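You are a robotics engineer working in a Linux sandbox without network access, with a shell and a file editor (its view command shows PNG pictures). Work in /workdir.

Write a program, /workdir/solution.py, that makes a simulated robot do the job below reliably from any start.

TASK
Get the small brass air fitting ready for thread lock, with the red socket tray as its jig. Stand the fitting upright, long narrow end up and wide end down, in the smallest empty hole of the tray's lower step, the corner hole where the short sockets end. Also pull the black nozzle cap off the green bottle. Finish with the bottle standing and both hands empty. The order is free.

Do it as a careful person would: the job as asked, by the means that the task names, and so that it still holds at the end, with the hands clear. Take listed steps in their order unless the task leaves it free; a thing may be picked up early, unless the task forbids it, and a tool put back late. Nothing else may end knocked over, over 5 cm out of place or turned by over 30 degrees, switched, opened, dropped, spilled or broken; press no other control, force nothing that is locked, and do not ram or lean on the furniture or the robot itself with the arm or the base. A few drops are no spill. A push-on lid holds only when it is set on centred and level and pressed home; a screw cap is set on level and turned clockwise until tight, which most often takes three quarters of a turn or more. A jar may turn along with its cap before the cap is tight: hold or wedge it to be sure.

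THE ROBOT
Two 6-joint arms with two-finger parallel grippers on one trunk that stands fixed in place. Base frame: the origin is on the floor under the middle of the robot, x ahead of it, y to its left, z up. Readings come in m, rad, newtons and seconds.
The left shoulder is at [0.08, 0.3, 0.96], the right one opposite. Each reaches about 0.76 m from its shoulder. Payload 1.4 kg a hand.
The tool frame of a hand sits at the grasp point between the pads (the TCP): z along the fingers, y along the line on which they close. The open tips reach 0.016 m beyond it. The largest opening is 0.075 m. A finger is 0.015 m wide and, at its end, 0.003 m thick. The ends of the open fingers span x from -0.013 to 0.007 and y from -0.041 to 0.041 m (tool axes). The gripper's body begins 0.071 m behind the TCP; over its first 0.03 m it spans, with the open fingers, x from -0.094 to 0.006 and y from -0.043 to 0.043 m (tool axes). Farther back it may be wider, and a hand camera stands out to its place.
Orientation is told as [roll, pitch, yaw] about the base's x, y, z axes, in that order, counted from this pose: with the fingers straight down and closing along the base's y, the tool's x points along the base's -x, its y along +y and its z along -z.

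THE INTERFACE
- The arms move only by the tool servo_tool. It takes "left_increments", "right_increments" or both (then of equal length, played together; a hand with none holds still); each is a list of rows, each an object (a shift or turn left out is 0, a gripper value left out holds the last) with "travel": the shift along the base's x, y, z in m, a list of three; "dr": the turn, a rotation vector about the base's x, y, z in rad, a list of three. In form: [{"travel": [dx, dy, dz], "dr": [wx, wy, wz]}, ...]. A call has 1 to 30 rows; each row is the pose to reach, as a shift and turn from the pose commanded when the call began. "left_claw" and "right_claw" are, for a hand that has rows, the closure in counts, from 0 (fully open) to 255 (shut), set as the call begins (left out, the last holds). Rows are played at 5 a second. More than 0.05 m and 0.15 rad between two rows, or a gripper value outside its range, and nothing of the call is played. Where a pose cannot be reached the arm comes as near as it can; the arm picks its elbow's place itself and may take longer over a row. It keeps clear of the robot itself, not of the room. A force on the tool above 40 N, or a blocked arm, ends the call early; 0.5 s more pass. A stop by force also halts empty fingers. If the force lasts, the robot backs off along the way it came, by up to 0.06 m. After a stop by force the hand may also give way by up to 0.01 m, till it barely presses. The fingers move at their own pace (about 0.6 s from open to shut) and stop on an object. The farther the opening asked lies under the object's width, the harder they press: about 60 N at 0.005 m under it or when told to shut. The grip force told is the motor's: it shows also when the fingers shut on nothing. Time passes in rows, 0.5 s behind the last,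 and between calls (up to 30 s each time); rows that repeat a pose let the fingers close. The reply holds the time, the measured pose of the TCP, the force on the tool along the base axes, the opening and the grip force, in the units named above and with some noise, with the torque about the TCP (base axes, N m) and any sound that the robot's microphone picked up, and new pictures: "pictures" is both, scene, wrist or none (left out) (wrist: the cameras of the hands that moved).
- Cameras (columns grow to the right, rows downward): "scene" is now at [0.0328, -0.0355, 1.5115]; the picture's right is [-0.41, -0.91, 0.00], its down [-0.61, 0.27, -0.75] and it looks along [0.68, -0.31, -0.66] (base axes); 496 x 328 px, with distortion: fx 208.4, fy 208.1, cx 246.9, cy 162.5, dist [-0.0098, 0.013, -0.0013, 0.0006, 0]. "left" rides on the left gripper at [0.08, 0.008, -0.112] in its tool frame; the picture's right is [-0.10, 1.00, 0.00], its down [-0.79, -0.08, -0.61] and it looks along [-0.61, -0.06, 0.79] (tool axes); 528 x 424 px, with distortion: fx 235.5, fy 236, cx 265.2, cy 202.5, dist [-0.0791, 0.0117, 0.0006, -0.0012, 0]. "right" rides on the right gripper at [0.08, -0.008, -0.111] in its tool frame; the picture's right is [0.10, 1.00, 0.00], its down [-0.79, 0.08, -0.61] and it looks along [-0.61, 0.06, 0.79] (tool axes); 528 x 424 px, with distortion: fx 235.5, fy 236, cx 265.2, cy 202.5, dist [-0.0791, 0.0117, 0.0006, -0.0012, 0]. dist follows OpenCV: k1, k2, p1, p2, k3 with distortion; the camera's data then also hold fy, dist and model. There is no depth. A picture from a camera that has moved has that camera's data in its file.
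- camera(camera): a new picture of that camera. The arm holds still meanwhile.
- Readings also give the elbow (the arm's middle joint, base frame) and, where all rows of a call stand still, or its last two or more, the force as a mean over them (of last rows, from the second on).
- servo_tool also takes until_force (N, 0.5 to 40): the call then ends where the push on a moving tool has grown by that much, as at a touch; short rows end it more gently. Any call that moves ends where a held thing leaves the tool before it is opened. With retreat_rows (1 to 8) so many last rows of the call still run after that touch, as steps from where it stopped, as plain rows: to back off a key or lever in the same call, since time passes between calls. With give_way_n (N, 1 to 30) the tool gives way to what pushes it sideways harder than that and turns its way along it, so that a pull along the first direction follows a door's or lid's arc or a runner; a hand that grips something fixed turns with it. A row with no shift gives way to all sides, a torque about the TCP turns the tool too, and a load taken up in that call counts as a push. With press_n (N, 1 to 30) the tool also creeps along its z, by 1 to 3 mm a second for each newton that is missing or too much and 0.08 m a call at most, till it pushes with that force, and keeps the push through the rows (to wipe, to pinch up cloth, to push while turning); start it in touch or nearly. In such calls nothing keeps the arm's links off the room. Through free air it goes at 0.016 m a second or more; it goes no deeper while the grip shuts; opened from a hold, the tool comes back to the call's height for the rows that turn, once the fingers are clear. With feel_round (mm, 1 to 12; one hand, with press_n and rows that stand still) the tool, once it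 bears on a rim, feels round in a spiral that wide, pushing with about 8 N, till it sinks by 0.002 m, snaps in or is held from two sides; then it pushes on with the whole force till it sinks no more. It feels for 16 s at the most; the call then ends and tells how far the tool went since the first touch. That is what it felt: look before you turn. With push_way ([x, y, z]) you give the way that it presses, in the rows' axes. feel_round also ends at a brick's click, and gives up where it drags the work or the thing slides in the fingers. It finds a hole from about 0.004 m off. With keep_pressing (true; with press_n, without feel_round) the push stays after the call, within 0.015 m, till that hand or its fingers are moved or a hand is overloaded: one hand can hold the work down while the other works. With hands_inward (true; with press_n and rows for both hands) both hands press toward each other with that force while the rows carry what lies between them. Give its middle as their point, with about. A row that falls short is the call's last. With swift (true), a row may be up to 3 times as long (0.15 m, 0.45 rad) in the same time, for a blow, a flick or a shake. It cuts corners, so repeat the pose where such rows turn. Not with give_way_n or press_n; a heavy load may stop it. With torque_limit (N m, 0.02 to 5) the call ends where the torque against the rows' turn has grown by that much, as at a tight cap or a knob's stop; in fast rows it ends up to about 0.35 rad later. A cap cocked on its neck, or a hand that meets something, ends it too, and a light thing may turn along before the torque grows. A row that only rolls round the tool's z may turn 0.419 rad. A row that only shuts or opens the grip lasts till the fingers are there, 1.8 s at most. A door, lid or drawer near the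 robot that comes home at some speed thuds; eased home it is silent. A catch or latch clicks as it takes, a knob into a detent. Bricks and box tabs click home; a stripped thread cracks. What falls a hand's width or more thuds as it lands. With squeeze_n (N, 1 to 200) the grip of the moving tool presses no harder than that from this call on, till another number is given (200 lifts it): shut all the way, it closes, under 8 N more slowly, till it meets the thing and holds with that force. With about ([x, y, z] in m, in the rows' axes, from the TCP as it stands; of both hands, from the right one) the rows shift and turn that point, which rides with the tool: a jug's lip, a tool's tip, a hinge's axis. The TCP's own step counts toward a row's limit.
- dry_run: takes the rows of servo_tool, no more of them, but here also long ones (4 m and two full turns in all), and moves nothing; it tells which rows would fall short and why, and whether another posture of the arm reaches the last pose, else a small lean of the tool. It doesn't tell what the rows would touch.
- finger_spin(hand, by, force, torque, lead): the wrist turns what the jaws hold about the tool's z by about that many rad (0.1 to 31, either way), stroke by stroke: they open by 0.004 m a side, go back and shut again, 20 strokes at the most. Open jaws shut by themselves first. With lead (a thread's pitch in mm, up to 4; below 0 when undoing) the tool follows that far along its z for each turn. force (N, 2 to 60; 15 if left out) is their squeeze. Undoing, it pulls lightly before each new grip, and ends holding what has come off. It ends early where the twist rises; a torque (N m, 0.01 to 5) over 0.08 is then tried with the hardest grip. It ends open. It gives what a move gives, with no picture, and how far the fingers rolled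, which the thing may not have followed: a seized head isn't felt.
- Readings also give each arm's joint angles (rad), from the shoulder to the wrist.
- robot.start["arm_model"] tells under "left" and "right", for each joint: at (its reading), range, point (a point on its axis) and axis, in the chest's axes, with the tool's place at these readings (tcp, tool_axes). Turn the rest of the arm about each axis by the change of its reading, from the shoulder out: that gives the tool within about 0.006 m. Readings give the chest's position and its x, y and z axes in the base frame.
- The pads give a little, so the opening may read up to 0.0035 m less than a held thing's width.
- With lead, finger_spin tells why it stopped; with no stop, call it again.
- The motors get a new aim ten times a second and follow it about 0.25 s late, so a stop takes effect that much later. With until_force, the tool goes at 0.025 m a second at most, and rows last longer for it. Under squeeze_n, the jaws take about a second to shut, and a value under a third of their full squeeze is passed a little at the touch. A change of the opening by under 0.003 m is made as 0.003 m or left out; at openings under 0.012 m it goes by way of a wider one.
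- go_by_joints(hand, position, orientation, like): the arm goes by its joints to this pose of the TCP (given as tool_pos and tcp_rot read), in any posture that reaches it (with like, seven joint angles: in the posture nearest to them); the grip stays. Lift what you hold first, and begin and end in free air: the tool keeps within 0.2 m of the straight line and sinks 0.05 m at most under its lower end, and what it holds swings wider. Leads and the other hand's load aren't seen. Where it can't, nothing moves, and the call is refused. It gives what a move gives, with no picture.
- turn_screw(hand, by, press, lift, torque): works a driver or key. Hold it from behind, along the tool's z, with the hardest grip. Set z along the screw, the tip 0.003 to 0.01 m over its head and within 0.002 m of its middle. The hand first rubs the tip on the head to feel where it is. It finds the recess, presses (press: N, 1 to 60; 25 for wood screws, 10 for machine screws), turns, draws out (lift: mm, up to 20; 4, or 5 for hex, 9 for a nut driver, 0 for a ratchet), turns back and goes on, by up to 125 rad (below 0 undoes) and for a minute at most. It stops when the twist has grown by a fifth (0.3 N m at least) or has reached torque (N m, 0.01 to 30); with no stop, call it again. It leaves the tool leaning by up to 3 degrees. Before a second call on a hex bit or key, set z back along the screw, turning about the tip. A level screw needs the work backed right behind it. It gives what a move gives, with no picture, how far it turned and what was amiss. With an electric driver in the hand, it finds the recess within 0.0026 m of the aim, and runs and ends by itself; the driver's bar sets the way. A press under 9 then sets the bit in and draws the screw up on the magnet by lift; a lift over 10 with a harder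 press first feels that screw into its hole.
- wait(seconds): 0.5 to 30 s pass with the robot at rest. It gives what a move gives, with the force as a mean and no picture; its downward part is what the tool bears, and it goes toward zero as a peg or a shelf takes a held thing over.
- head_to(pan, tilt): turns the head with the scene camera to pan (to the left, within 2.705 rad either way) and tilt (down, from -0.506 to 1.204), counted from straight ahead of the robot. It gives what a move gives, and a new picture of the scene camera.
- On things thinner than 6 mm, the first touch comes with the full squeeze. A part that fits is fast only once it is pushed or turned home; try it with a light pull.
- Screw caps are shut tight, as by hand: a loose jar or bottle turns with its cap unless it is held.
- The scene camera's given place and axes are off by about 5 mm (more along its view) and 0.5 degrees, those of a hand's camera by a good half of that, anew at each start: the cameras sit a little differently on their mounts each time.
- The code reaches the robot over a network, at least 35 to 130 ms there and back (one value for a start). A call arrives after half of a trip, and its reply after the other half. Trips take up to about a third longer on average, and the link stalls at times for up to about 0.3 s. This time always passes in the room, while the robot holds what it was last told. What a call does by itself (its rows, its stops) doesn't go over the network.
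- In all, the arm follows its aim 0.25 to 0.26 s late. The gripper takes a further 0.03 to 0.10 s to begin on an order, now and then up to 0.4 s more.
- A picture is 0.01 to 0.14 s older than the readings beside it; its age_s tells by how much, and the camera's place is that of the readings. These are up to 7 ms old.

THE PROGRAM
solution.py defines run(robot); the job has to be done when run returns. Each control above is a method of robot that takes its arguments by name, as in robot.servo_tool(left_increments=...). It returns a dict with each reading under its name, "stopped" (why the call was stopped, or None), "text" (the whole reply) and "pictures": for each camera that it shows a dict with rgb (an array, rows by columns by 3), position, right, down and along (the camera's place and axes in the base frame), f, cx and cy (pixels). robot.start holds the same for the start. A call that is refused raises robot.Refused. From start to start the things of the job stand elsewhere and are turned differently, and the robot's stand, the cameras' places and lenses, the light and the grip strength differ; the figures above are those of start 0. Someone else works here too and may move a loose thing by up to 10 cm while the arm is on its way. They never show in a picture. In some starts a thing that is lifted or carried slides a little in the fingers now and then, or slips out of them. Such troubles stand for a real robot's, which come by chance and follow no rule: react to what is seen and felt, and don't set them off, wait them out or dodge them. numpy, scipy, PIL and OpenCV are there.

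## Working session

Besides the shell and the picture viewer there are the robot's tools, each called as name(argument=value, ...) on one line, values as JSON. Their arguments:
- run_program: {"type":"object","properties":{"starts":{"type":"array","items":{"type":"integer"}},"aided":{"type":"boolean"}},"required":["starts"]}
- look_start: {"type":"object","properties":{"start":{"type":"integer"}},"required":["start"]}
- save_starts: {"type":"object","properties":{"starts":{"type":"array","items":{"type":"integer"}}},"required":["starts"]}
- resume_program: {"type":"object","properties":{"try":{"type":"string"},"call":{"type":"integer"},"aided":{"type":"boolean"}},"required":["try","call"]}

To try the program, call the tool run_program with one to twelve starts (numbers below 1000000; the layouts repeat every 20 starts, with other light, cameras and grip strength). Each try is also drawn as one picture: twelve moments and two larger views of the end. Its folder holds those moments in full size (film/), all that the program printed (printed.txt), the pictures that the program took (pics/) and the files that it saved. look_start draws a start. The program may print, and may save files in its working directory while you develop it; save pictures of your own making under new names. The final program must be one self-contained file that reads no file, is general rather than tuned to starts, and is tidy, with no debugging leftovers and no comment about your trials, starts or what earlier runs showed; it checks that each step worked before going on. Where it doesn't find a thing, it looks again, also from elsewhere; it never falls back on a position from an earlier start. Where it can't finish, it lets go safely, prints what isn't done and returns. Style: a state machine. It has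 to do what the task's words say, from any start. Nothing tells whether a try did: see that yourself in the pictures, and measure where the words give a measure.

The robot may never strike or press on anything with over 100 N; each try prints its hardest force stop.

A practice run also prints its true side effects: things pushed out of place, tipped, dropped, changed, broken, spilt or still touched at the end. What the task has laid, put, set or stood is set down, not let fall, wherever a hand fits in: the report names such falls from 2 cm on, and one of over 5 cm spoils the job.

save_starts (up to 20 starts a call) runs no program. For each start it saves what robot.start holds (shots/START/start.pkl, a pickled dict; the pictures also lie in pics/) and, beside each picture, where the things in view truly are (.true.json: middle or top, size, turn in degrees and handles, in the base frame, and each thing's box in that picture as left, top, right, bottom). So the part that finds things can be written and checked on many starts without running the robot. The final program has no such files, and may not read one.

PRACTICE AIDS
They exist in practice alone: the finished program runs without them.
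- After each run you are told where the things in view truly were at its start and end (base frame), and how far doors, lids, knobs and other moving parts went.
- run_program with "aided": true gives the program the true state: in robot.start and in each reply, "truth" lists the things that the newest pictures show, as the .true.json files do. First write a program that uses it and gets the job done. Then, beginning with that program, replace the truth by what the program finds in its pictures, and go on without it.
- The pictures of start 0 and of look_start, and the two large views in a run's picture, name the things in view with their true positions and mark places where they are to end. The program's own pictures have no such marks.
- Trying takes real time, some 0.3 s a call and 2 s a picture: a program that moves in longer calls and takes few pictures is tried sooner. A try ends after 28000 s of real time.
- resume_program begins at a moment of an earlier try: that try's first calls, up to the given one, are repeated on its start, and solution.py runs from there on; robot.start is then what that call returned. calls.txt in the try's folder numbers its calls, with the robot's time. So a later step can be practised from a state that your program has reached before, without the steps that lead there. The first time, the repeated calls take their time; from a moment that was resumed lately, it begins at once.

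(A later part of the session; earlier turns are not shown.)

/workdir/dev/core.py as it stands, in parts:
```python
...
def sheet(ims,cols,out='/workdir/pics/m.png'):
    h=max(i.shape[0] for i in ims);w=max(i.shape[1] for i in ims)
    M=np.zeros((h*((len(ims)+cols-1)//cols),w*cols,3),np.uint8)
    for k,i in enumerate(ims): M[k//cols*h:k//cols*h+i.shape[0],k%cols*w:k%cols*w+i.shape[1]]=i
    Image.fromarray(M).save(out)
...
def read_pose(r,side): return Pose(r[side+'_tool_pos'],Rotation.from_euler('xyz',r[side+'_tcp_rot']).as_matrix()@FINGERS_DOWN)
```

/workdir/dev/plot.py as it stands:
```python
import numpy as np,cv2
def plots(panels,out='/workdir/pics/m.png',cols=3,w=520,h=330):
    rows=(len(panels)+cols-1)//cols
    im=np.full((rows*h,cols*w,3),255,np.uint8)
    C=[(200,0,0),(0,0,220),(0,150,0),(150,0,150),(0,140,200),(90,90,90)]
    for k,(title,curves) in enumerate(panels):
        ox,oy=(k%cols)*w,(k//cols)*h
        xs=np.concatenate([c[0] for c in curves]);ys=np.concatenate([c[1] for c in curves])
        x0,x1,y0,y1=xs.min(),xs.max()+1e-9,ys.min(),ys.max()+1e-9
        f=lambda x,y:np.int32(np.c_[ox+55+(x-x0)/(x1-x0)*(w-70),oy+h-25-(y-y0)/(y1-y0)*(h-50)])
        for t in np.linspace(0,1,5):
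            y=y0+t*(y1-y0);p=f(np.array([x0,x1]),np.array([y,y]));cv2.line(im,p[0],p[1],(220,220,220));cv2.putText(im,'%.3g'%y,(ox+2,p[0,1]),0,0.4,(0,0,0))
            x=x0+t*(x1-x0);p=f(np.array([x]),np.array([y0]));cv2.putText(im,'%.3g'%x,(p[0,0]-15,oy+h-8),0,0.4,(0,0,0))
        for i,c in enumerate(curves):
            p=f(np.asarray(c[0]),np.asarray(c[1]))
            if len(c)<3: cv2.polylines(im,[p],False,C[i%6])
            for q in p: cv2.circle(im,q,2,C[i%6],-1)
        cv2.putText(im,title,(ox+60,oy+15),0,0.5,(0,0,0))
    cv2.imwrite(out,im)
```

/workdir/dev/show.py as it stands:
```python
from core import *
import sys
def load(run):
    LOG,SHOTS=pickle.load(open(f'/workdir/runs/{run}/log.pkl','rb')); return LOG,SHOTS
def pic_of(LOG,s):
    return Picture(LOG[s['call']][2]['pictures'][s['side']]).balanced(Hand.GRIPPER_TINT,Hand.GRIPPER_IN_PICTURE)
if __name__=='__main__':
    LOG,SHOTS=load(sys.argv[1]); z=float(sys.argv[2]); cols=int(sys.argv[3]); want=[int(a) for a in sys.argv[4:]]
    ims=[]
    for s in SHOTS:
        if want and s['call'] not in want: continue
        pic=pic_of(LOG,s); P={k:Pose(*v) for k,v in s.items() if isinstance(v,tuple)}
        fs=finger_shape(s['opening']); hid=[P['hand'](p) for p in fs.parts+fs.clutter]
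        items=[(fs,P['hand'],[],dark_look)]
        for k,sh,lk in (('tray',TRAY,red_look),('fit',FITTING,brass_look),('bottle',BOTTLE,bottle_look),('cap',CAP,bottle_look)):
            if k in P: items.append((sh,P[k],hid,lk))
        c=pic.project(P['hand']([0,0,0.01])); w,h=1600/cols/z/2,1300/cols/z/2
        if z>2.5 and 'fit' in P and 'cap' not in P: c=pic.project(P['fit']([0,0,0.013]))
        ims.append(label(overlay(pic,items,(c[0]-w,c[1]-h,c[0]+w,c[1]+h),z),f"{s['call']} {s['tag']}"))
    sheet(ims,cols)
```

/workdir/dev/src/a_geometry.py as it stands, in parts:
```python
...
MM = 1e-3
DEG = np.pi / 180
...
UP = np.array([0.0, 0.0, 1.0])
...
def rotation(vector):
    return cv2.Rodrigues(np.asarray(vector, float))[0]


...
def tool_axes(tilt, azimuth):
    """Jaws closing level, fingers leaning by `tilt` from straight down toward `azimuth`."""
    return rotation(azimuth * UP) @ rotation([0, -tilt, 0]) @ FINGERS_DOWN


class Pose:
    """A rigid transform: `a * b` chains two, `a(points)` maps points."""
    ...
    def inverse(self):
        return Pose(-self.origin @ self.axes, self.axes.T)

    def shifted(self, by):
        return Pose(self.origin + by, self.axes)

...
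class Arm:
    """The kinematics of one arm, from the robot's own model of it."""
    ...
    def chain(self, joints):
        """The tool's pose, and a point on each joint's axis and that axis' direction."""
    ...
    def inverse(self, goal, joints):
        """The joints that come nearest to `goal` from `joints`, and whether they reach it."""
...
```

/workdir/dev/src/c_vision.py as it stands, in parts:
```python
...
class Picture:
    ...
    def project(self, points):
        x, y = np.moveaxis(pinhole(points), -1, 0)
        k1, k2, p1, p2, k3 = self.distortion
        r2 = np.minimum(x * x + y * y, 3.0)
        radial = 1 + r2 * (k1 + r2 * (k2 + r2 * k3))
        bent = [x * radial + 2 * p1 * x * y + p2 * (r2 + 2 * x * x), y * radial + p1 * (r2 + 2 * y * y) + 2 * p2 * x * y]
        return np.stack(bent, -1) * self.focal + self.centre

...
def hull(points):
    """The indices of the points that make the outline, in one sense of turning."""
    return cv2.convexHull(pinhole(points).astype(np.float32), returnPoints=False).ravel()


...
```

run_program(starts=[10], aided=true)

```text
start 10: the program ran to its end; ended at 77 s after 58 calls; force stops 0; side effects: threadlocker is still touched; threadlocker/cap is still touched; picture: runs/009_start10/film.png
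truly, at the start (base frame, m): brass air fitting middle [0.509, -0.212, 0.913], turned 173.0 degrees; red tray front row 1/4 hole top [0.587, -0.176, 0.904], turned -105.0 degrees; thread lock bottle middle [0.519, 0.108, 0.975], turned -169.0 degrees; nozzle cap middle [0.519, 0.108, 1.039], turned -169.0 degrees; tester hex middle [0.453, -0.788, 0.95], turned to 0.0 degrees (shut 0.0, open 60.0); red peak pointer middle [0.498, -0.767, 0.946], turned to 0.0 degrees (shut 0.0, open 62.0); grease brush middle [0.441, 0.672, 0.903], turned -82.0 degrees
truly, at the end (base frame, m): red tray front row 1/4 hole top [0.587, -0.176, 0.904], turned -105.0 degrees; thread lock bottle middle [0.521, 0.114, 0.976], turned -167.0 degrees; nozzle cap middle [0.522, 0.107, 1.099], turned -177.0 degrees; short socket middle [0.641, 0.004, 0.918], turned -103.0 degrees; deep socket middle [0.702, 0.058, 0.935], turned 25.0 degrees; deep socket middle [0.708, 0.079, 0.935], turned 95.0 degrees; deep socket middle [0.694, 0.036, 0.935], turned 65.0 degrees; deep socket middle [0.714, 0.1, 0.935], turned 15.0 degrees; deep socket middle [0.686, 0.012, 0.935], turned -83.0 degrees; socket tray middle [0.654, -0.018, 0.919], turned -105.0 degrees; deep socket middle [0.719, 0.12, 0.935], turned 45.0 degrees; deep socket middle [0.678, -0.015, 0.935], turned -113.0 degrees; deep socket middle [0.669, -0.042, 0.935], turned -85.0 degrees; short socket middle [0.618, -0.074, 0.918], turned -35.0 degrees; short socket middle [0.61, -0.095, 0.917], turned -139.0 degrees; short socket middle [0.604, -0.116, 0.917], turned -107.0 degrees
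truly, parts that move: tester hex turns from 0 (shut) to 60 (open) degrees: 0 at the start, 0 to 0 on the way, 0 at the end; red peak pointer turns from 0 (shut) to 62 (open) degrees: 0 at the start, 0 to 0 on the way, 0 at the end; cordless ratchet trigger slides from 0 (shut) to 4 (open) mm: -0 at the start, -0 to -0 on the way, -0 at the end; universal joint head turns from -28 (shut) to 28 (open) degrees: 13 at the start, 13 to 13 on the way, 13 at the end
 cap [0.521 0.108 1.047] 3 bottle [0.523 0.112 0.983] 3 0
5 P [ 0.5  3.  10.6] [-4.6  0.6 -5.7] 0.0059 H [4.4 3.9 8. ] [ 0.  -0.2  3.9] 0.0451 cap [0.521 0.109 1.049] 4 bottle [0.523 0.113 0.984] 4 0
6 P [ 0.6  3.7 13.4] [-4.9  1.4 -7.3] 0.0059 H [ 5.3  4.7 10.3] [0.3 0.8 5.2] 0.0451 cap [0.521 0.11  1.051] 4 bottle [0.523 0.114 0.987] 5 0
7 P [ 1.   4.1 15.5] [-5.   0.9 -8.3] 0.0059 H [ 5.6  5.9 12.1] [-0.3  0.2  5.4] 0.0451 cap [0.522 0.11  1.053] 5 bottle [0.524 0.115 0.989] 5 0
8 P [ 0.9  5.  17.3] [-5.6  1.4 -9.4] 0.0059 H [ 5.5  6.7 13.7] [0.4 1.4 5.3] 0.0451 cap [0.521 0.111 1.055] 5 bottle [0.524 0.116 0.991] 5 0
9 P [ 0.8  5.5 19. ] [-4.2  0.7 -9.2] 0.0059 H [ 5.7  7.3 15.1] [0.9 0.1 6.9] 0.0451 cap [0.521 0.111 1.056] 5 bottle [0.524 0.117 0.992] 6 0
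10 P [ 0.5  6.5 22.8] [ -6.    1.4 -10.6] 0.0059 H [ 5.8  8.9 18.4] [0.  0.4 6.4] 0.0451 cap [0.521 0.113 1.06 ] 5 bottle [0.524 0.118 0.995] 6 0
   !! 54 heard pop
11 P [ 2.1  2.1 42.2] [1.2 0.5 0. ] 0.0052 H [ 3.1  5.  -0.4] [-0.3  0.5  3.1] 0.0451 cap [0.523 0.107 1.08 ] 2 bottle [0.521 0.114 0.976] 2 0
12 P [ 2.   2.2 50.7] [-2.1  0.8 -2.2] 0.0052 H [ 3.1  5.  -0.4] [ 0.1 -0.1  2.7] 0.0451 cap [0.523 0.107 1.089] 3 bottle [0.521 0.114 0.976] 2 0
13 P [ 0.9  2.3 60.6] [-3.6  0.5 -3.6] 0.0052 H [ 3.1  5.  -0.4] [-0.4  0.2  3.2] 0.0451 cap [0.522 0.107 1.099] 3 bottle [0.521 0.114 0.976] 2 0
57 left pulled | tray n98 s0.75 u1.3 b0.12 err [ 3.6 -8.  -1. ] yaw -171 -167.0 2 F [-4.4  1.1 -3. ]
58 right pulled err [ 3.6 -8.  -1. ] yaw -171 -167.0 2 F [-0.6 -0.3  4.3]
t: 75.6
left_tool_pos: [0.5126, 0.1165, 1.1086]
left_tcp_rot: [-0.047, -0.819, -0.788]
left_wrist_force: [-3.6, 0.5, -3.6]
left_mean force: [-5.1, 1.71, -4.04]
left_torque: [0.07, -0.1, 0.09]
left_opening: 0.0052
left_gripper_force: 55.5
left_joint angles: [0.279, 0.445, 0.0, 0.909, 1.054, 1.162, -0.372]
left_elbow: [0.189, 0.2629, 1.1978]
right_tool_pos: [0.5095, 0.1236, 1.0042]
right_tcp_rot: [-0.129, -1.4, 1.096]
right_wrist_force: [-0.4, 0.2, 3.2]
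right_mean force: [-0.11, -0.34, 3.2]
right_torque: [-0.08, 0.24, -0.06]
right_opening: 0.0451
right_gripper_force: 26.3
right_joint angles: [0.688, 0.555, 0.0, 1.644, -0.452, 1.297, -0.07]
right_elbow: [0.1832, -0.199, 1.1838]
left joints allow a turn about the tool's z of: [1.745, -2.443]
right joints allow a turn about the tool's z of: [2.094, -1.92]
chest position: [0.0, -0.0001, 0.9601]
chest axes: [[1.0, 0.0, 0.0001], [0.0, 1.0, 0.0], [-0.0001, 0.0, 1.0]]
head pan, tilt: [-0.152, 0.848]
```

```bash
cd /workdir/dev; head -c 2800 ../runs/009_start10/printed.txt; python3 show.py 009_start10 1.3 4
```

```text
6 right far | tray n185 s0.88 u3.1 b0.09 | bot n52 s0.57 u0.9 b-0.04 err [ 2.8 -3.2 -0. ] yaw -170 -169.0 0 F [-4.3 -3.6 -3.5]
8 left far | tray n88 s0.81 u2.4 b0.38 | bot n57 s0.60 u0.9 b-0.05 err [ 6.1 -3.  -0. ] yaw -171 -169.0 0 F [-1.5  1.1  0.2]
10 right before | tray n22 s0.10 u0.8 b-0.03 | bot n120 s0.75 u2.3 b0.48 err [ 5.1 -2.2 -0. ] yaw -171 -169.0 0 F [-0.6 -0.9  2.3]
13 right before | tray n58 s0.23 u4.2 b-1.00 | bot n118 s0.77 u1.0 b0.63 err [ 5.2 -2.1 -0. ] yaw -171 -169.0 0 F [-1.1 -2.9 -0.1]
16 right at | tray n0 s0.00 u0.0 b0.00 | bot n139 s0.70 u1.1 b0.84 err [ 5.1 -1.9 -0. ] yaw -171 -169.0 0 F [-3.4 -3.7 -1. ]
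holder opening 0.0455 27.1
19 right held | tray n0 s0.00 u0.0 b0.00 | bot n112 s0.69 u0.9 b0.59 err [ 6.1 -3.  -0. ] yaw -171 -168.0 1 F [-2.2 -0.9  0.5]
21 left before | tray n95 s0.83 u2.5 b0.26 | bot n72 s0.63 u1.3 b-0.18 err [ 6.5 -3.1 -0. ] yaw -171 -168.0 1 F [-4.   1.5 -3.3]
31 left at | tray n122 s0.86 u1.9 b0.23 | bot n61 s0.55 u1.6 b-0.58 err [ 3.9  0.1 -0. ] yaw -171 -169.0 0 F [1.1 2.5 3.1]
40 left at | tray n119 s0.84 u1.0 b0.25 | bot n60 s0.55 u1.5 b-0.64 err [ 4.  0. -0.] yaw -171 -169.0 0 F [-3.   3.9 -0.3]
puller opening 0.0059 55.8
42 left nipped | tray n108 s0.79 u2.2 b0.21 | bot n30 s0.34 u1.7 b-0.75 err [ 3.3 -0.1 -0. ] yaw -171 -169.0 0 F [-3.6  0.2 -0.3]
0 P [0.1 0.1 0.3] [-4.8  2.2 -3.6] 0.0059 H [ 2.  -2.  -0.2] [-0.8 -0.6  2.3] 0.0451 cap [0.521 0.105 1.04 ] 1 bottle [0.521 0.106 0.975] 0 0
1 P [0.4 0.  1.9] [-4.6  1.3 -3.3] 0.0059 H [ 2.5 -1.3  0.7] [-0.1 -0.3  2. ] 0.0451 cap [0.521 0.106 1.041] 1 bottle [0.521 0.107 0.976] 1 0
2 P [0.7 0.9 3.3] [-3.9  0.2 -3.4] 0.0059 H [3.1 0.1 2.3] [1.3 0.6 1.7] 0.0451 cap [0.521 0.107 1.042] 2 bottle [0.522 0.108 0.978] 2 0
3 P [0.9 1.4 5.7] [-4.5  0.  -4.9] 0.0059 H [3.6 1.1 3.9] [0.7 1.8 3.1] 0.0451 cap [0.521 0.107 1.044] 2 bottle [0.522 0.109 0.98 ] 2 0
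4 P [0.2 2.8 8.9] [-4.8  0.9 -5.8] 0.0059 H [4.1 2.9 6.7] [0.6 1.5 3.6] 0.0451 cap [0.521 0.108 1.047] 3 bottle [0.523 0.112 0.983] 3 0
5 P [ 0.5  3.  10.6] [-4.6  0.6 -5.7] 0.0059 H [4.4 3.9 8. ] [ 0.  -0.2  3.9] 0.0451 cap [0.521 0.109 1.049] 4 bottle [0.523 0.113 0.984] 4 0
6 P [ 0.6  3.7 13.4] [-4.9  1.4 -7.3] 0.0059 H [ 5.3  4.7 10.3] [0.3 0.8 5.2] 0.0451 cap [0.521 0.11  1.051] 4 bottle [0.523 0.114 0.987] 5 0
7 P [ 1.   4.1 15.5] [-5.   0.9 -8.3] 0.0059 H [ 5.6  5.9 12.1] [-0.3  0.2  5.4] 0.0451 cap [0.522 0.11  1.053] 5 bottle [0.524 0.115 0.989] 5 0
8 P [ 0.9  5.  17.3] [-5.6  1.4 -9.4] 0.0059 H [ 5.5  6.7 13.7] [0.4 1.4 5.3] 0.0451 cap [0.521 0.111 1.055] 5 bottle [0.524 0.116 0.991] 5 0
9 P [ 0.8  5.5 19. ] [-4.2  0.7 -9.2] 0.0059 H [ 5.7  7.3 15.1] [0.9 0.1 6.9] 0.0451 cap [0.521 0.111 1.056] 5 bottle [0.524 0.117 0.992] 6 0
10 P [ 0.5  6.5 22.8] [ -6.    1.4 -10.6] 0.0059 H [ 5.8  8.9 18.4] [0
```

View /workdir/pics/m.png

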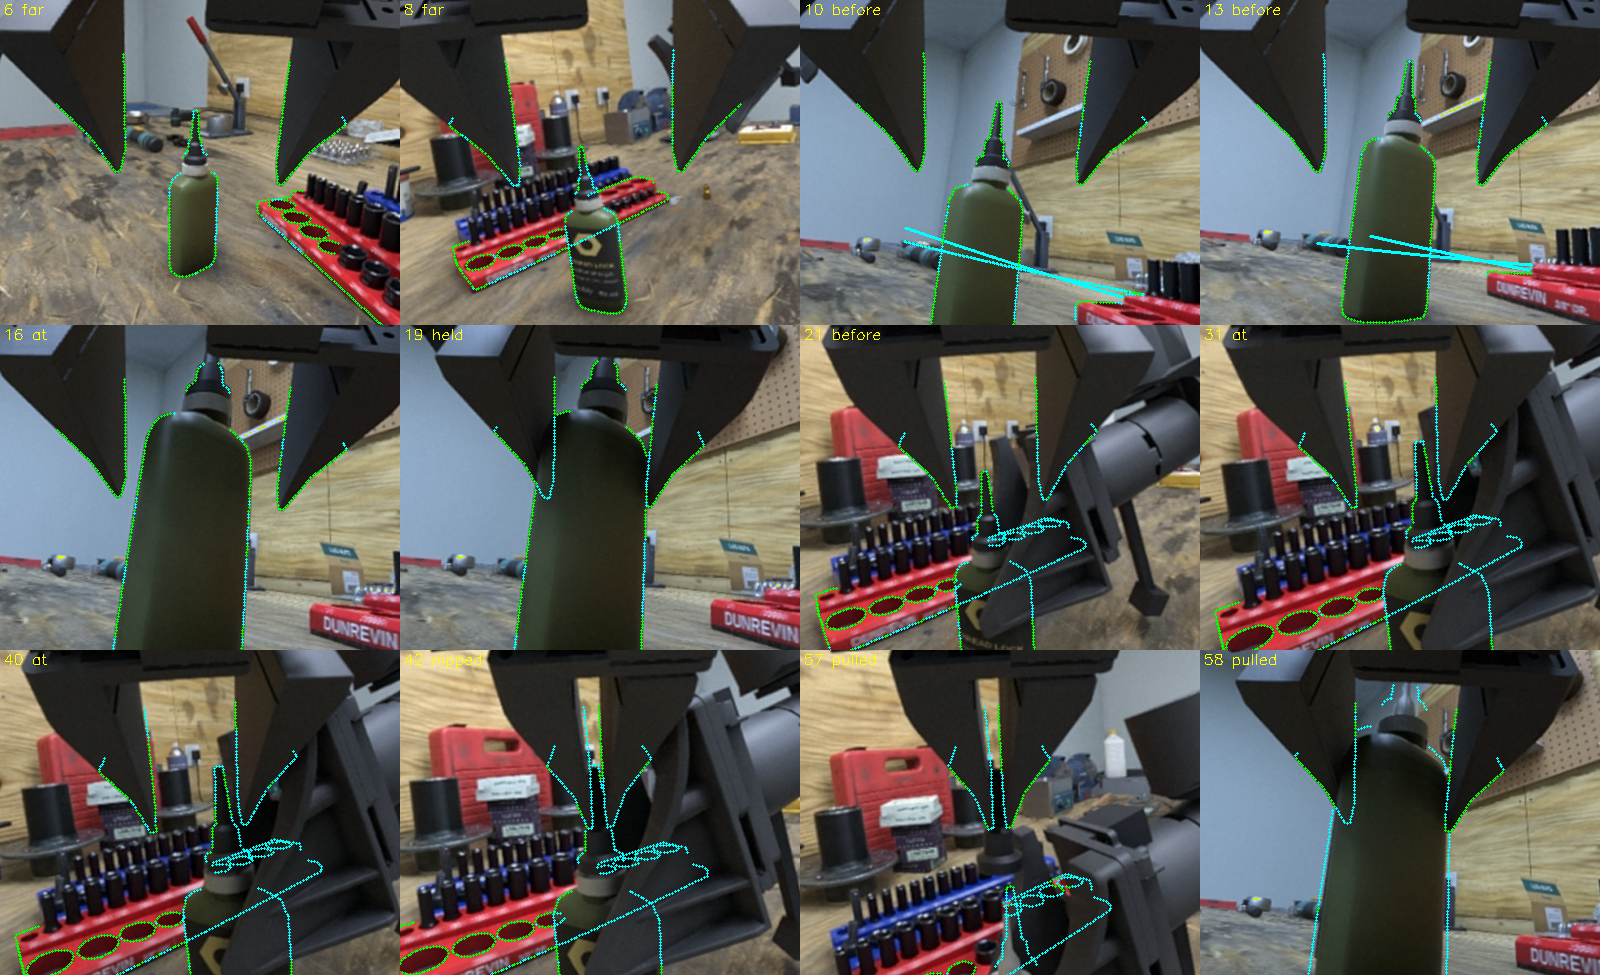

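View /workdir/runs/009_start10/film.png

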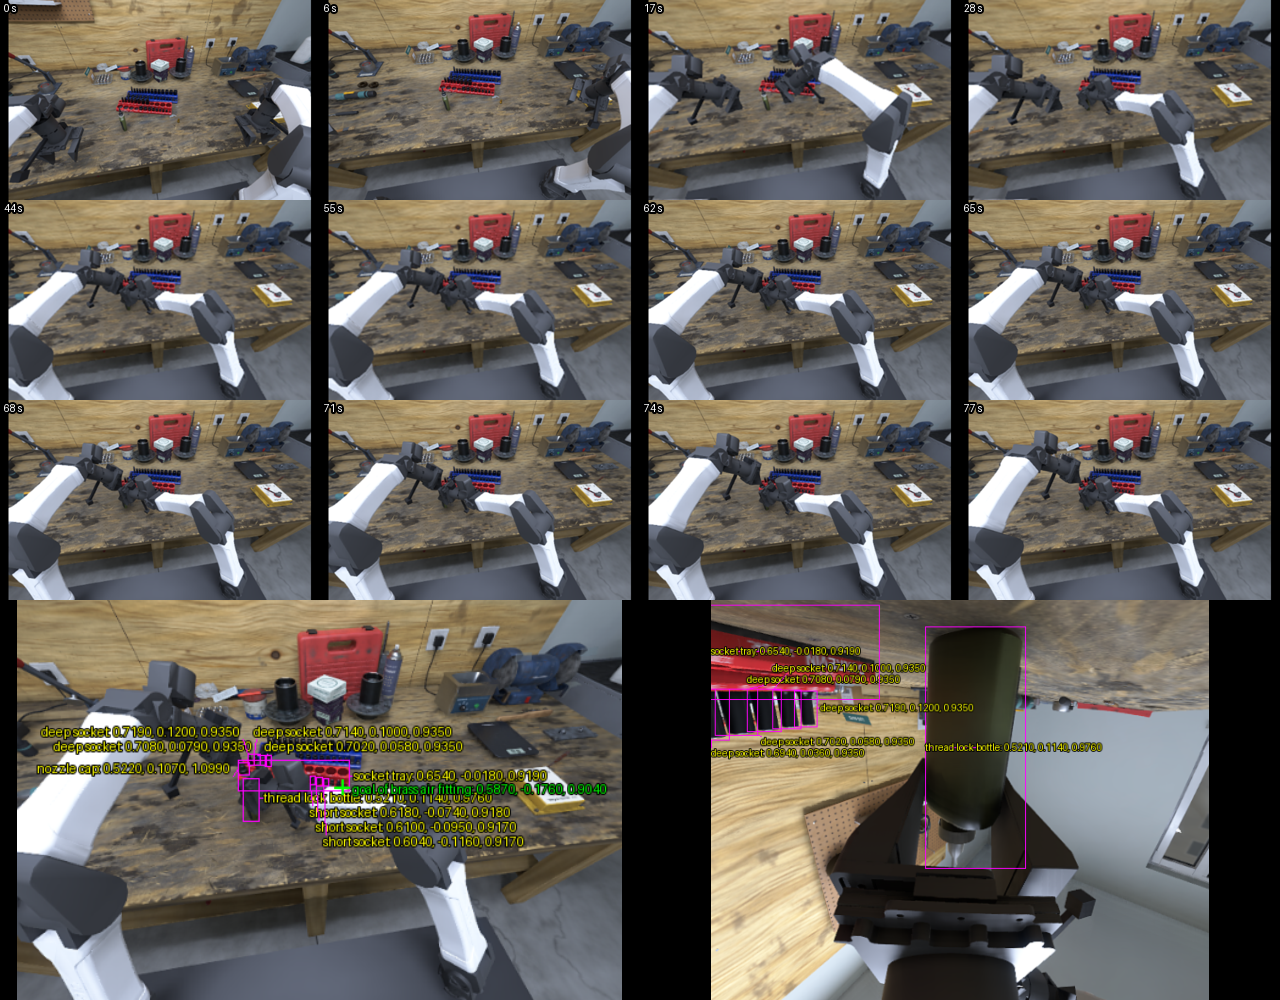

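```bash
cd /workdir/dev; python3 - <<'E'
from show import *
LOG,SHOTS=load('009_start10')
c=0
for i in range(20,43):
    n,kw,r=LOG[i]; t=np.array(kw['left_increments'][-1]['travel']); c=c+t
    print(i,(t*1e3).round(1),(c*1e3).round(1),r['left_tool_pos'],r['left_tcp_rot'],r['left_wrist_force'],r['right_tool_pos'],[k for k in r if 'left' not in k and 'right' not in k and k not in ('stopped','text','t','chest position','chest axes','head pan, tilt','pictures','truth')])
E
python3 show.py 009_start10 3 2 31 40 42 57
```

```text
20 [ 59.9 -66.1 -15.6] [ 59.9 -66.1 -15.6] [0.4726, 0.1506, 1.0669] [-0.079, -0.818, -0.782] [-4.3, 1.5, -3.0] [0.5072, 0.1191, 1.004] []
21 [0. 0. 0.] [ 59.9 -66.1 -15.6] [0.4726, 0.1506, 1.0669] [-0.079, -0.818, -0.782] [-4.0, 1.5, -3.3] [0.5072, 0.1191, 1.004] []
22 [ 33.8 -35.1 -20. ] [  93.7 -101.1  -35.6] [0.5129, 0.1263, 1.0506] [-0.038, -0.824, -0.782] [-3.8, 4.0, -0.8] [0.5083, 0.1176, 1.0039] []
23 [-0.1  0.  -8. ] [  93.6 -101.1  -43.6] [0.5178, 0.1239, 1.0487] [-0.023, -0.841, -0.794] [2.1, 3.1, 2.7] [0.5085, 0.1174, 1.0039] []
24 [ 0. -0.  0.] [  93.6 -101.1  -43.6] [0.5179, 0.1238, 1.0487] [-0.021, -0.841, -0.794] [1.7, 3.4, 3.4] [0.5085, 0.1174, 1.0039] []
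25 [0. 0. 0.] [  93.6 -101.1  -43.6] [0.5179, 0.1238, 1.0487] [-0.021, -0.841, -0.794] [1.8, 4.3, 2.7] [0.5086, 0.1174, 1.0039] []
26 [-0.  0.  0.] [  93.6 -101.1  -43.6] [0.518, 0.1238, 1.0487] [-0.021, -0.841, -0.794] [0.9, 3.4, 3.0] [0.5086, 0.1173, 1.0039] []
27 [0. 0. 0.] [  93.6 -101.1  -43.6] [0.518, 0.1237, 1.0487] [-0.021, -0.843, -0.794] [1.7, 3.3, 3.2] [0.5086, 0.1173, 1.0039] []
28 [0. 0. 0.] [  93.6 -101.1  -43.6] [0.5181, 0.1237, 1.0487] [-0.021, -0.843, -0.794] [0.5, 2.8, 4.1] [0.5086, 0.1173, 1.0039] []
29 [0. 0. 0.] [  93.6 -101.1  -43.6] [0.5181, 0.1237, 1.0487] [-0.021, -0.843, -0.794] [1.2, 2.9, 4.0] [0.5087, 0.1173, 1.0039] []
30 [-0.  0.  0.] [  93.6 -101.1  -43.6] [0.5182, 0.1236, 1.0487] [-0.021, -0.843, -0.794] [1.7, 3.0, 3.7] [0.5087, 0.1172, 1.0039] []
31 [0. 0. 0.] [  93.6 -101.1  -43.6] [0.5182, 0.1236, 1.0487] [-0.021, -0.843, -0.794] [1.1, 2.5, 3.1] [0.5087, 0.1172, 1.0039] []
32 [-0.4  0.6  1.7] [  93.2 -100.5  -42. ] [0.5183, 0.1237, 1.0485] [-0.019, -0.841, -0.792] [-3.7, 3.4, -1.8] [0.5087, 0.1172, 1.0039] []
33 [ 0. -0.  0.] [  93.2 -100.5  -42. ] [0.5183, 0.1236, 1.0486] [-0.019, -0.841, -0.792] [-2.4, 3.4, -1.4] [0.5088, 0.1172, 1.0039] []
34 [0. 0. 0.] [  93.2 -100.5  -42. ] [0.5183, 0.1236, 1.0486] [-0.019, -0.841, -0.792] [-3.2, 3.6, -0.9] [0.5088, 0.1172, 1.0039] []
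35 [0. 0. 0.] [  93.2 -100.5  -42. ] [0.5183, 0.1236, 1.0486] [-0.019, -0.841, -0.792] [-3.3, 4.4, -0.8] [0.5088, 0.1172, 1.0039] []
36 [0. 0. 0.] [  93.2 -100.5  -42. ] [0.5183, 0.1236, 1.0486] [-0.019, -0.841, -0.792] [-3.4, 4.0, -0.9] [0.5088, 0.1172, 1.0039] []
37 [-0.  0. -0.] [  93.2 -100.5  -42. ] [0.5184, 0.1236, 1.0486] [-0.019, -0.841, -0.792] [-3.2, 4.1, -0.5] [0.5088, 0.1172, 1.0039] []
38 [0. 0. 0.] [  93.2 -100.5  -42. ] [0.5184, 0.1236, 1.0486] [-0.019, -0.841, -0.792] [-2.7, 3.7, -0.8] [0.5088, 0.1172, 1.0039] []
39 [0. 0. 0.] [  93.2 -100.5  -42. ] [0.5184, 0.1235, 1.0486] [-0.017, -0.841, -0.792] [-4.0, 4.3, -0.2] [0.5088, 0.1172, 1.0039] []
40 [0. 0. 0.] [  93.2 -100.5  -42. ] [0.5184, 0.1235, 1.0486] [-0.017, -0.841, -0.792] [-3.0, 3.9, -0.3] [0.5088, 0.1172, 1.0039] []
41 [0. 0. 0.] [  93.2 -100.5  -42. ] [0.5111, 0.1144, 1.0479] [-0.081, -0.838, -0.761] [-2.7, 1.3, -0.3] [0.5092, 0.117, 1.004] []
42 [0. 0. 0.] [  93.2 -100.5  -42. ] [0.5111, 0.1144, 1.048] [-0.081, -0.838, -0.761] [-3.6, 0.2, -0.3] [0.5092, 0.117, 1.004] []
```

View /workdir/pics/m.png

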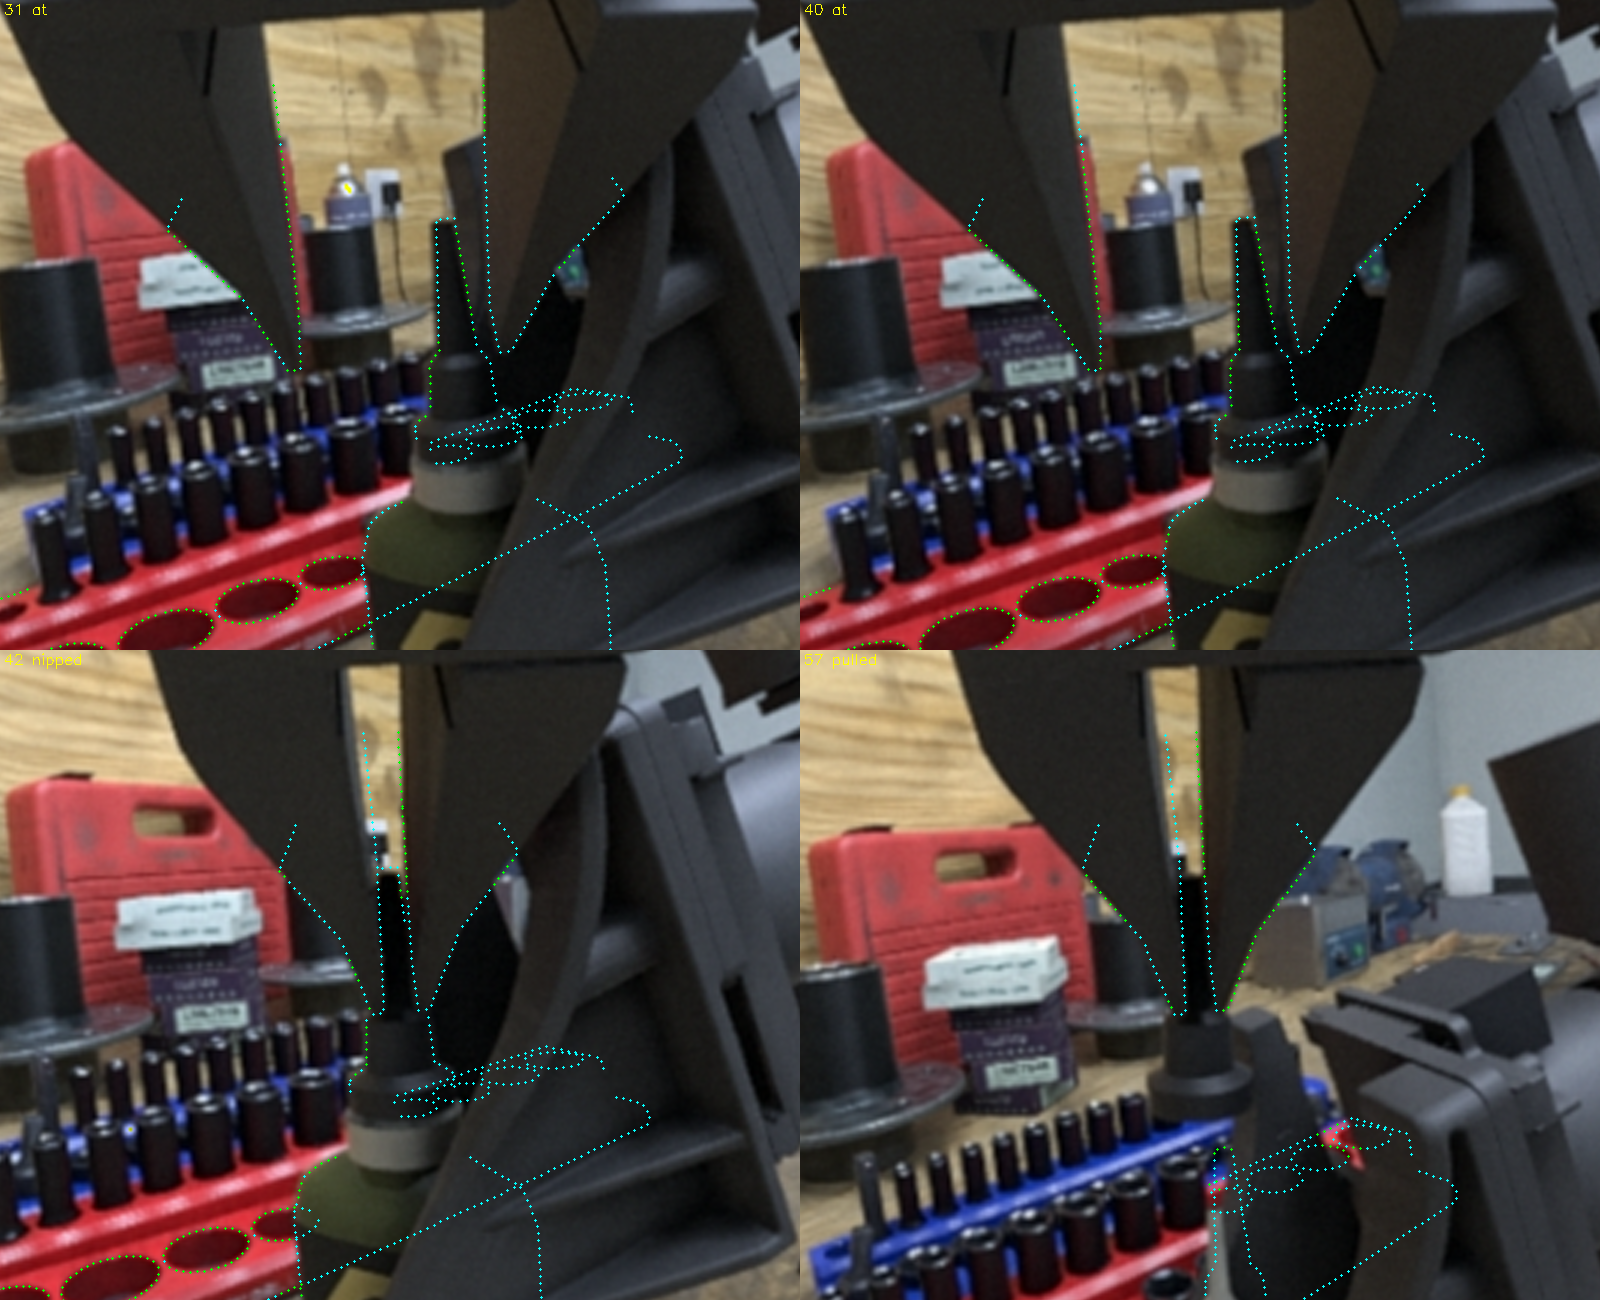

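```bash
cd /workdir/dev; cat > side.py <<'E'
from show import *
LOG,SHOTS=load('009_start10'); S={s['call']:s for s in SHOTS}
def P(s,k): return Pose(*s[k])
rel=P(S[19],'bottle').inverse()*P(S[19],'hand')
def draw(im,pic,solids,z,col):
    for s in solids:
        l=s[hull(s)]; f=np.linspace(l,np.roll(l,-1,0),6,endpoint=False,axis=1).reshape(-1,3)
        cv2.polylines(im,[np.int32((pic.project(f)+.5)*z)],True,col,1)
def model(w):
    def pair(*corners):
        corners = np.array(corners) * MM + [0, w / 2 + 0.55 * MM, 0]
        return [corners, corners * [1, -1, 1]]
    tip = [(-6, 0, 16), (5.6, 0, 16), (-6, 2.4, 16), (5.6, 2.4, 16)]
    knee = [(-26.4, 0, -10.9), (6, 0, -10.9), (-26.4, 3, -10.9), (6, 6.9, -10.9)]
    root = [(-37.6, 0, -30), (6, 0, -30), (-37.6, 3, -30), (6, 14.9, -30)]
    return pair(*tip,*knee)+pair(*knee,*root)
ims=[]
for c in (21,57):
    pic=pic_of(LOG,S[c]); z=3; im=cv2.resize(np.uint8(np.clip(255*(pic.rgb/255)**0.6,0,255)),None,fx=z,fy=z,interpolation=cv2.INTER_CUBIC)
    H=P(S[c],'bottle')*rel
    if c==57: H=H.shifted(P(S[c],'bottle').axes@rotation(171*DEG*UP)@np.array([3,7,0])*MM)
    draw(im,pic,map(H,model(0.0455)),z,(0,255,0))
    for x in range(-100,21,10):
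        for zz in range(-130,21,10):
            for y,col in ((-0.0255,(255,255,0)),(0.0255,(0,255,255))):
                p=H([x*MM,y,zz*MM])
                if (y>0): cv2.circle(im,np.int32((pic.project(p)+.5)*z),4 if (x%50==0 and zz%50==0) else 2,col,-1)
    ims.append(im[:1000,:800][::-1,::-1])
sheet(ims,2)
E
python3 side.py
```

```text
(no output)
```

View /workdir/pics/m.png

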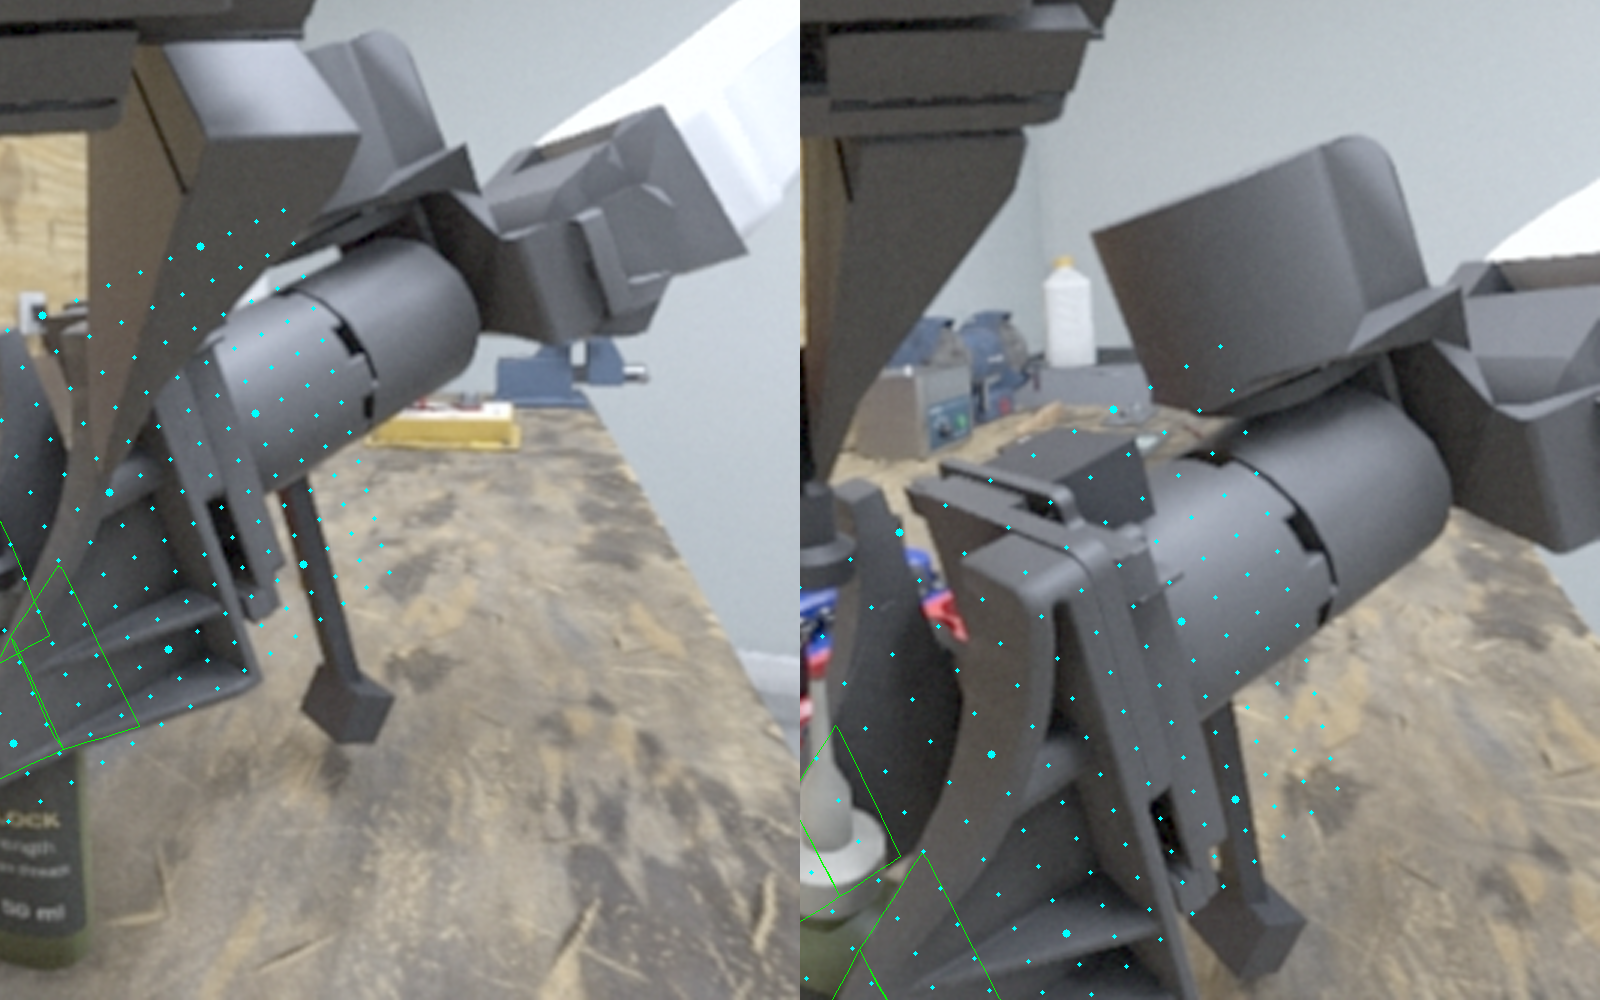

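```bash
cd /workdir/dev; cat > clear.py <<'E'
from core import *
from scipy.spatial import cKDTree, ConvexHull
def gripper(w):
    def pair(*c):
        c=np.array(c,float)*MM+[0,w/2+0.55*MM,0]; return [c,c*[1,-1,1]]
    def box(x,y,z): return np.array([(a,b,c) for a in x for b in y for c in z])*MM
    tip = [(-6, 0, 16), (5.6, 0, 16), (-6, 2.4, 16), (5.6, 2.4, 16)]
    knee = [(-26.4, 0, -10.9), (6, 0, -10.9), (-26.4, 3, -10.9), (6, 6.9, -10.9)]
    root = [(-37.6, 0, -30), (6, 0, -30), (-37.6, 8, -30), (6, 14.9, -30)]
    heel=[(-55,0,-44),(6,0,-44),(-55,14,-44),(6,22,-44)]
    base=[(x,y,z) for x in (-88,6) for y in (0,26) for z in (-47,-70)]
    return pair(*tip,*knee)+pair(*knee,*root)+pair(*root,*heel)+pair(*base)+[box((-94,6),(-45,45),(-68,-100)),box((-76,-12),(-32,32),(-100,-200)),box((-150,-80),(-32,32),(-125,-200)),box((0,98),(-22,22),(-100,-130))]
def pts(solids):
    out=[]; g=np.array([(a,b,1-a-b) for a in np.linspace(0,1,13) for b in np.linspace(0,1,13) if a+b<=1.0001])
    for s in solids:
        for t in ConvexHull(s).simplices: out.append(g@s[t])
    return np.vstack(out)
if __name__=='__main__':
  for wh in (29,45,56):
    H=pts(gripper(wh*MM))
    for th,zh,back in ((72,78,0),(75,78,6),(78,80,6),(78,80,10)):
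        tree=cKDTree(Pose([-back*MM,0,zh*MM],tool_axes(th*DEG,0))(H))
        out=f'wh {wh} tilt {th} z {zh} back {back}:'
        for wp,zp,tp in ((26,133.5,47),(22,146,50)):
            P=pts(gripper(wp*MM)); out+=f' | wp{wp} z{zp} '
            for sep in (90,105,120,135,150):
                ax=tool_axes(tp*DEG,-sep*DEG); out+='%4.0f'%(tree.query(Pose(np.array([0,0,zp*MM])-ax@[-0.001,0,0.010],ax)(P))[0].min()*1e3)
        print(out)
E
python3 clear.py
```

```text
wh 29 tilt 72 z 78 back 0: | wp26 z133.5    0   0   3   5   8 | wp22 z146    0   1   6   9  10
wh 29 tilt 75 z 78 back 6: | wp26 z133.5    0   5  12  12  14 | wp22 z146    1  10  17  18  20
wh 29 tilt 78 z 80 back 6: | wp26 z133.5    1   7  13  13  14 | wp22 z146    3  15  22  23  24
wh 29 tilt 78 z 80 back 10: | wp26 z133.5    2  10  15  15  17 | wp22 z146    6  18  25  25  27
wh 45 tilt 72 z 78 back 0: | wp26 z133.5    0   1   3   8  11 | wp22 z146    1   1   8  12  14
wh 45 tilt 75 z 78 back 6: | wp26 z133.5    0   3  13  17  17 | wp22 z146    1   9  19  22  23
wh 45 tilt 78 z 80 back 6: | wp26 z133.5    1   6  17  17  17 | wp22 z146    1  12  24  26  26
wh 45 tilt 78 z 80 back 10: | wp26 z133.5    1   9  20  19  19 | wp22 z146    2  15  27  28  29
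wh 56 tilt 72 z 78 back 0: | wp26 z133.5    0   0   3  10  14 | wp22 z146    0   0   9  14  18
wh 56 tilt 75 z 78 back 6: | wp26 z133.5    0   2  13  21  20 | wp22 z146    1   6  20  24  26
wh 56 tilt 78 z 80 back 6: | wp26 z133.5    0   6  17  21  21 | wp22 z146    1  10  24  29  29
wh 56 tilt 78 z 80 back 10: | wp26 z133.5    0   9  21  23  23 | wp22 z146    1  14  28  31  32
```

```bash
cd /workdir/dev; cat > stiff.py <<'E'
from show import *
from plot import plots
import sys
panels=[]
for run,side in (('009_start10','left'),('009_start10','right')):
    LOG,SHOTS=load(run); st=LOG[0][2]; arm=Arm(st,side); arm.low[2]=0.1; cmd=read_pose(st,side); X=[];Y=[]
    for n,kw,r in LOG[1:]:
        if side+'_increments' not in kw: continue
        row=kw[side+'_increments'][-1]; cmd=Pose(cmd.origin+row['travel'],rotation(row.get('dr',[0,0,0]))@cmd.axes)
        q=np.array(r[side+'_joint angles'])[Arm.JOINTS]; qc,ok=arm.inverse(cmd,q); tool,P,D=arm.chain(q)
        J=np.r_[np.cross(D,tool.origin-P).T,D.T]; tau=-J.T@np.r_[r.get(side+'_mean force',r[side+'_wrist_force']),r[side+'_torque']]
        X.append(qc-q);Y.append(tau)
    X,Y=np.array(X),np.array(Y)
    for j in range(6):
        k=np.polyfit(X[:,j],Y[:,j],1); panels.append((f'{side} J{j+1} k={k[0]:.1f} c={k[1]:.2f}',[(X[:,j]*1e3,Y[:,j],0)]))
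plots(panels,cols=3,h=260)
E
python3 stiff.py
```

```text
(no output)
```

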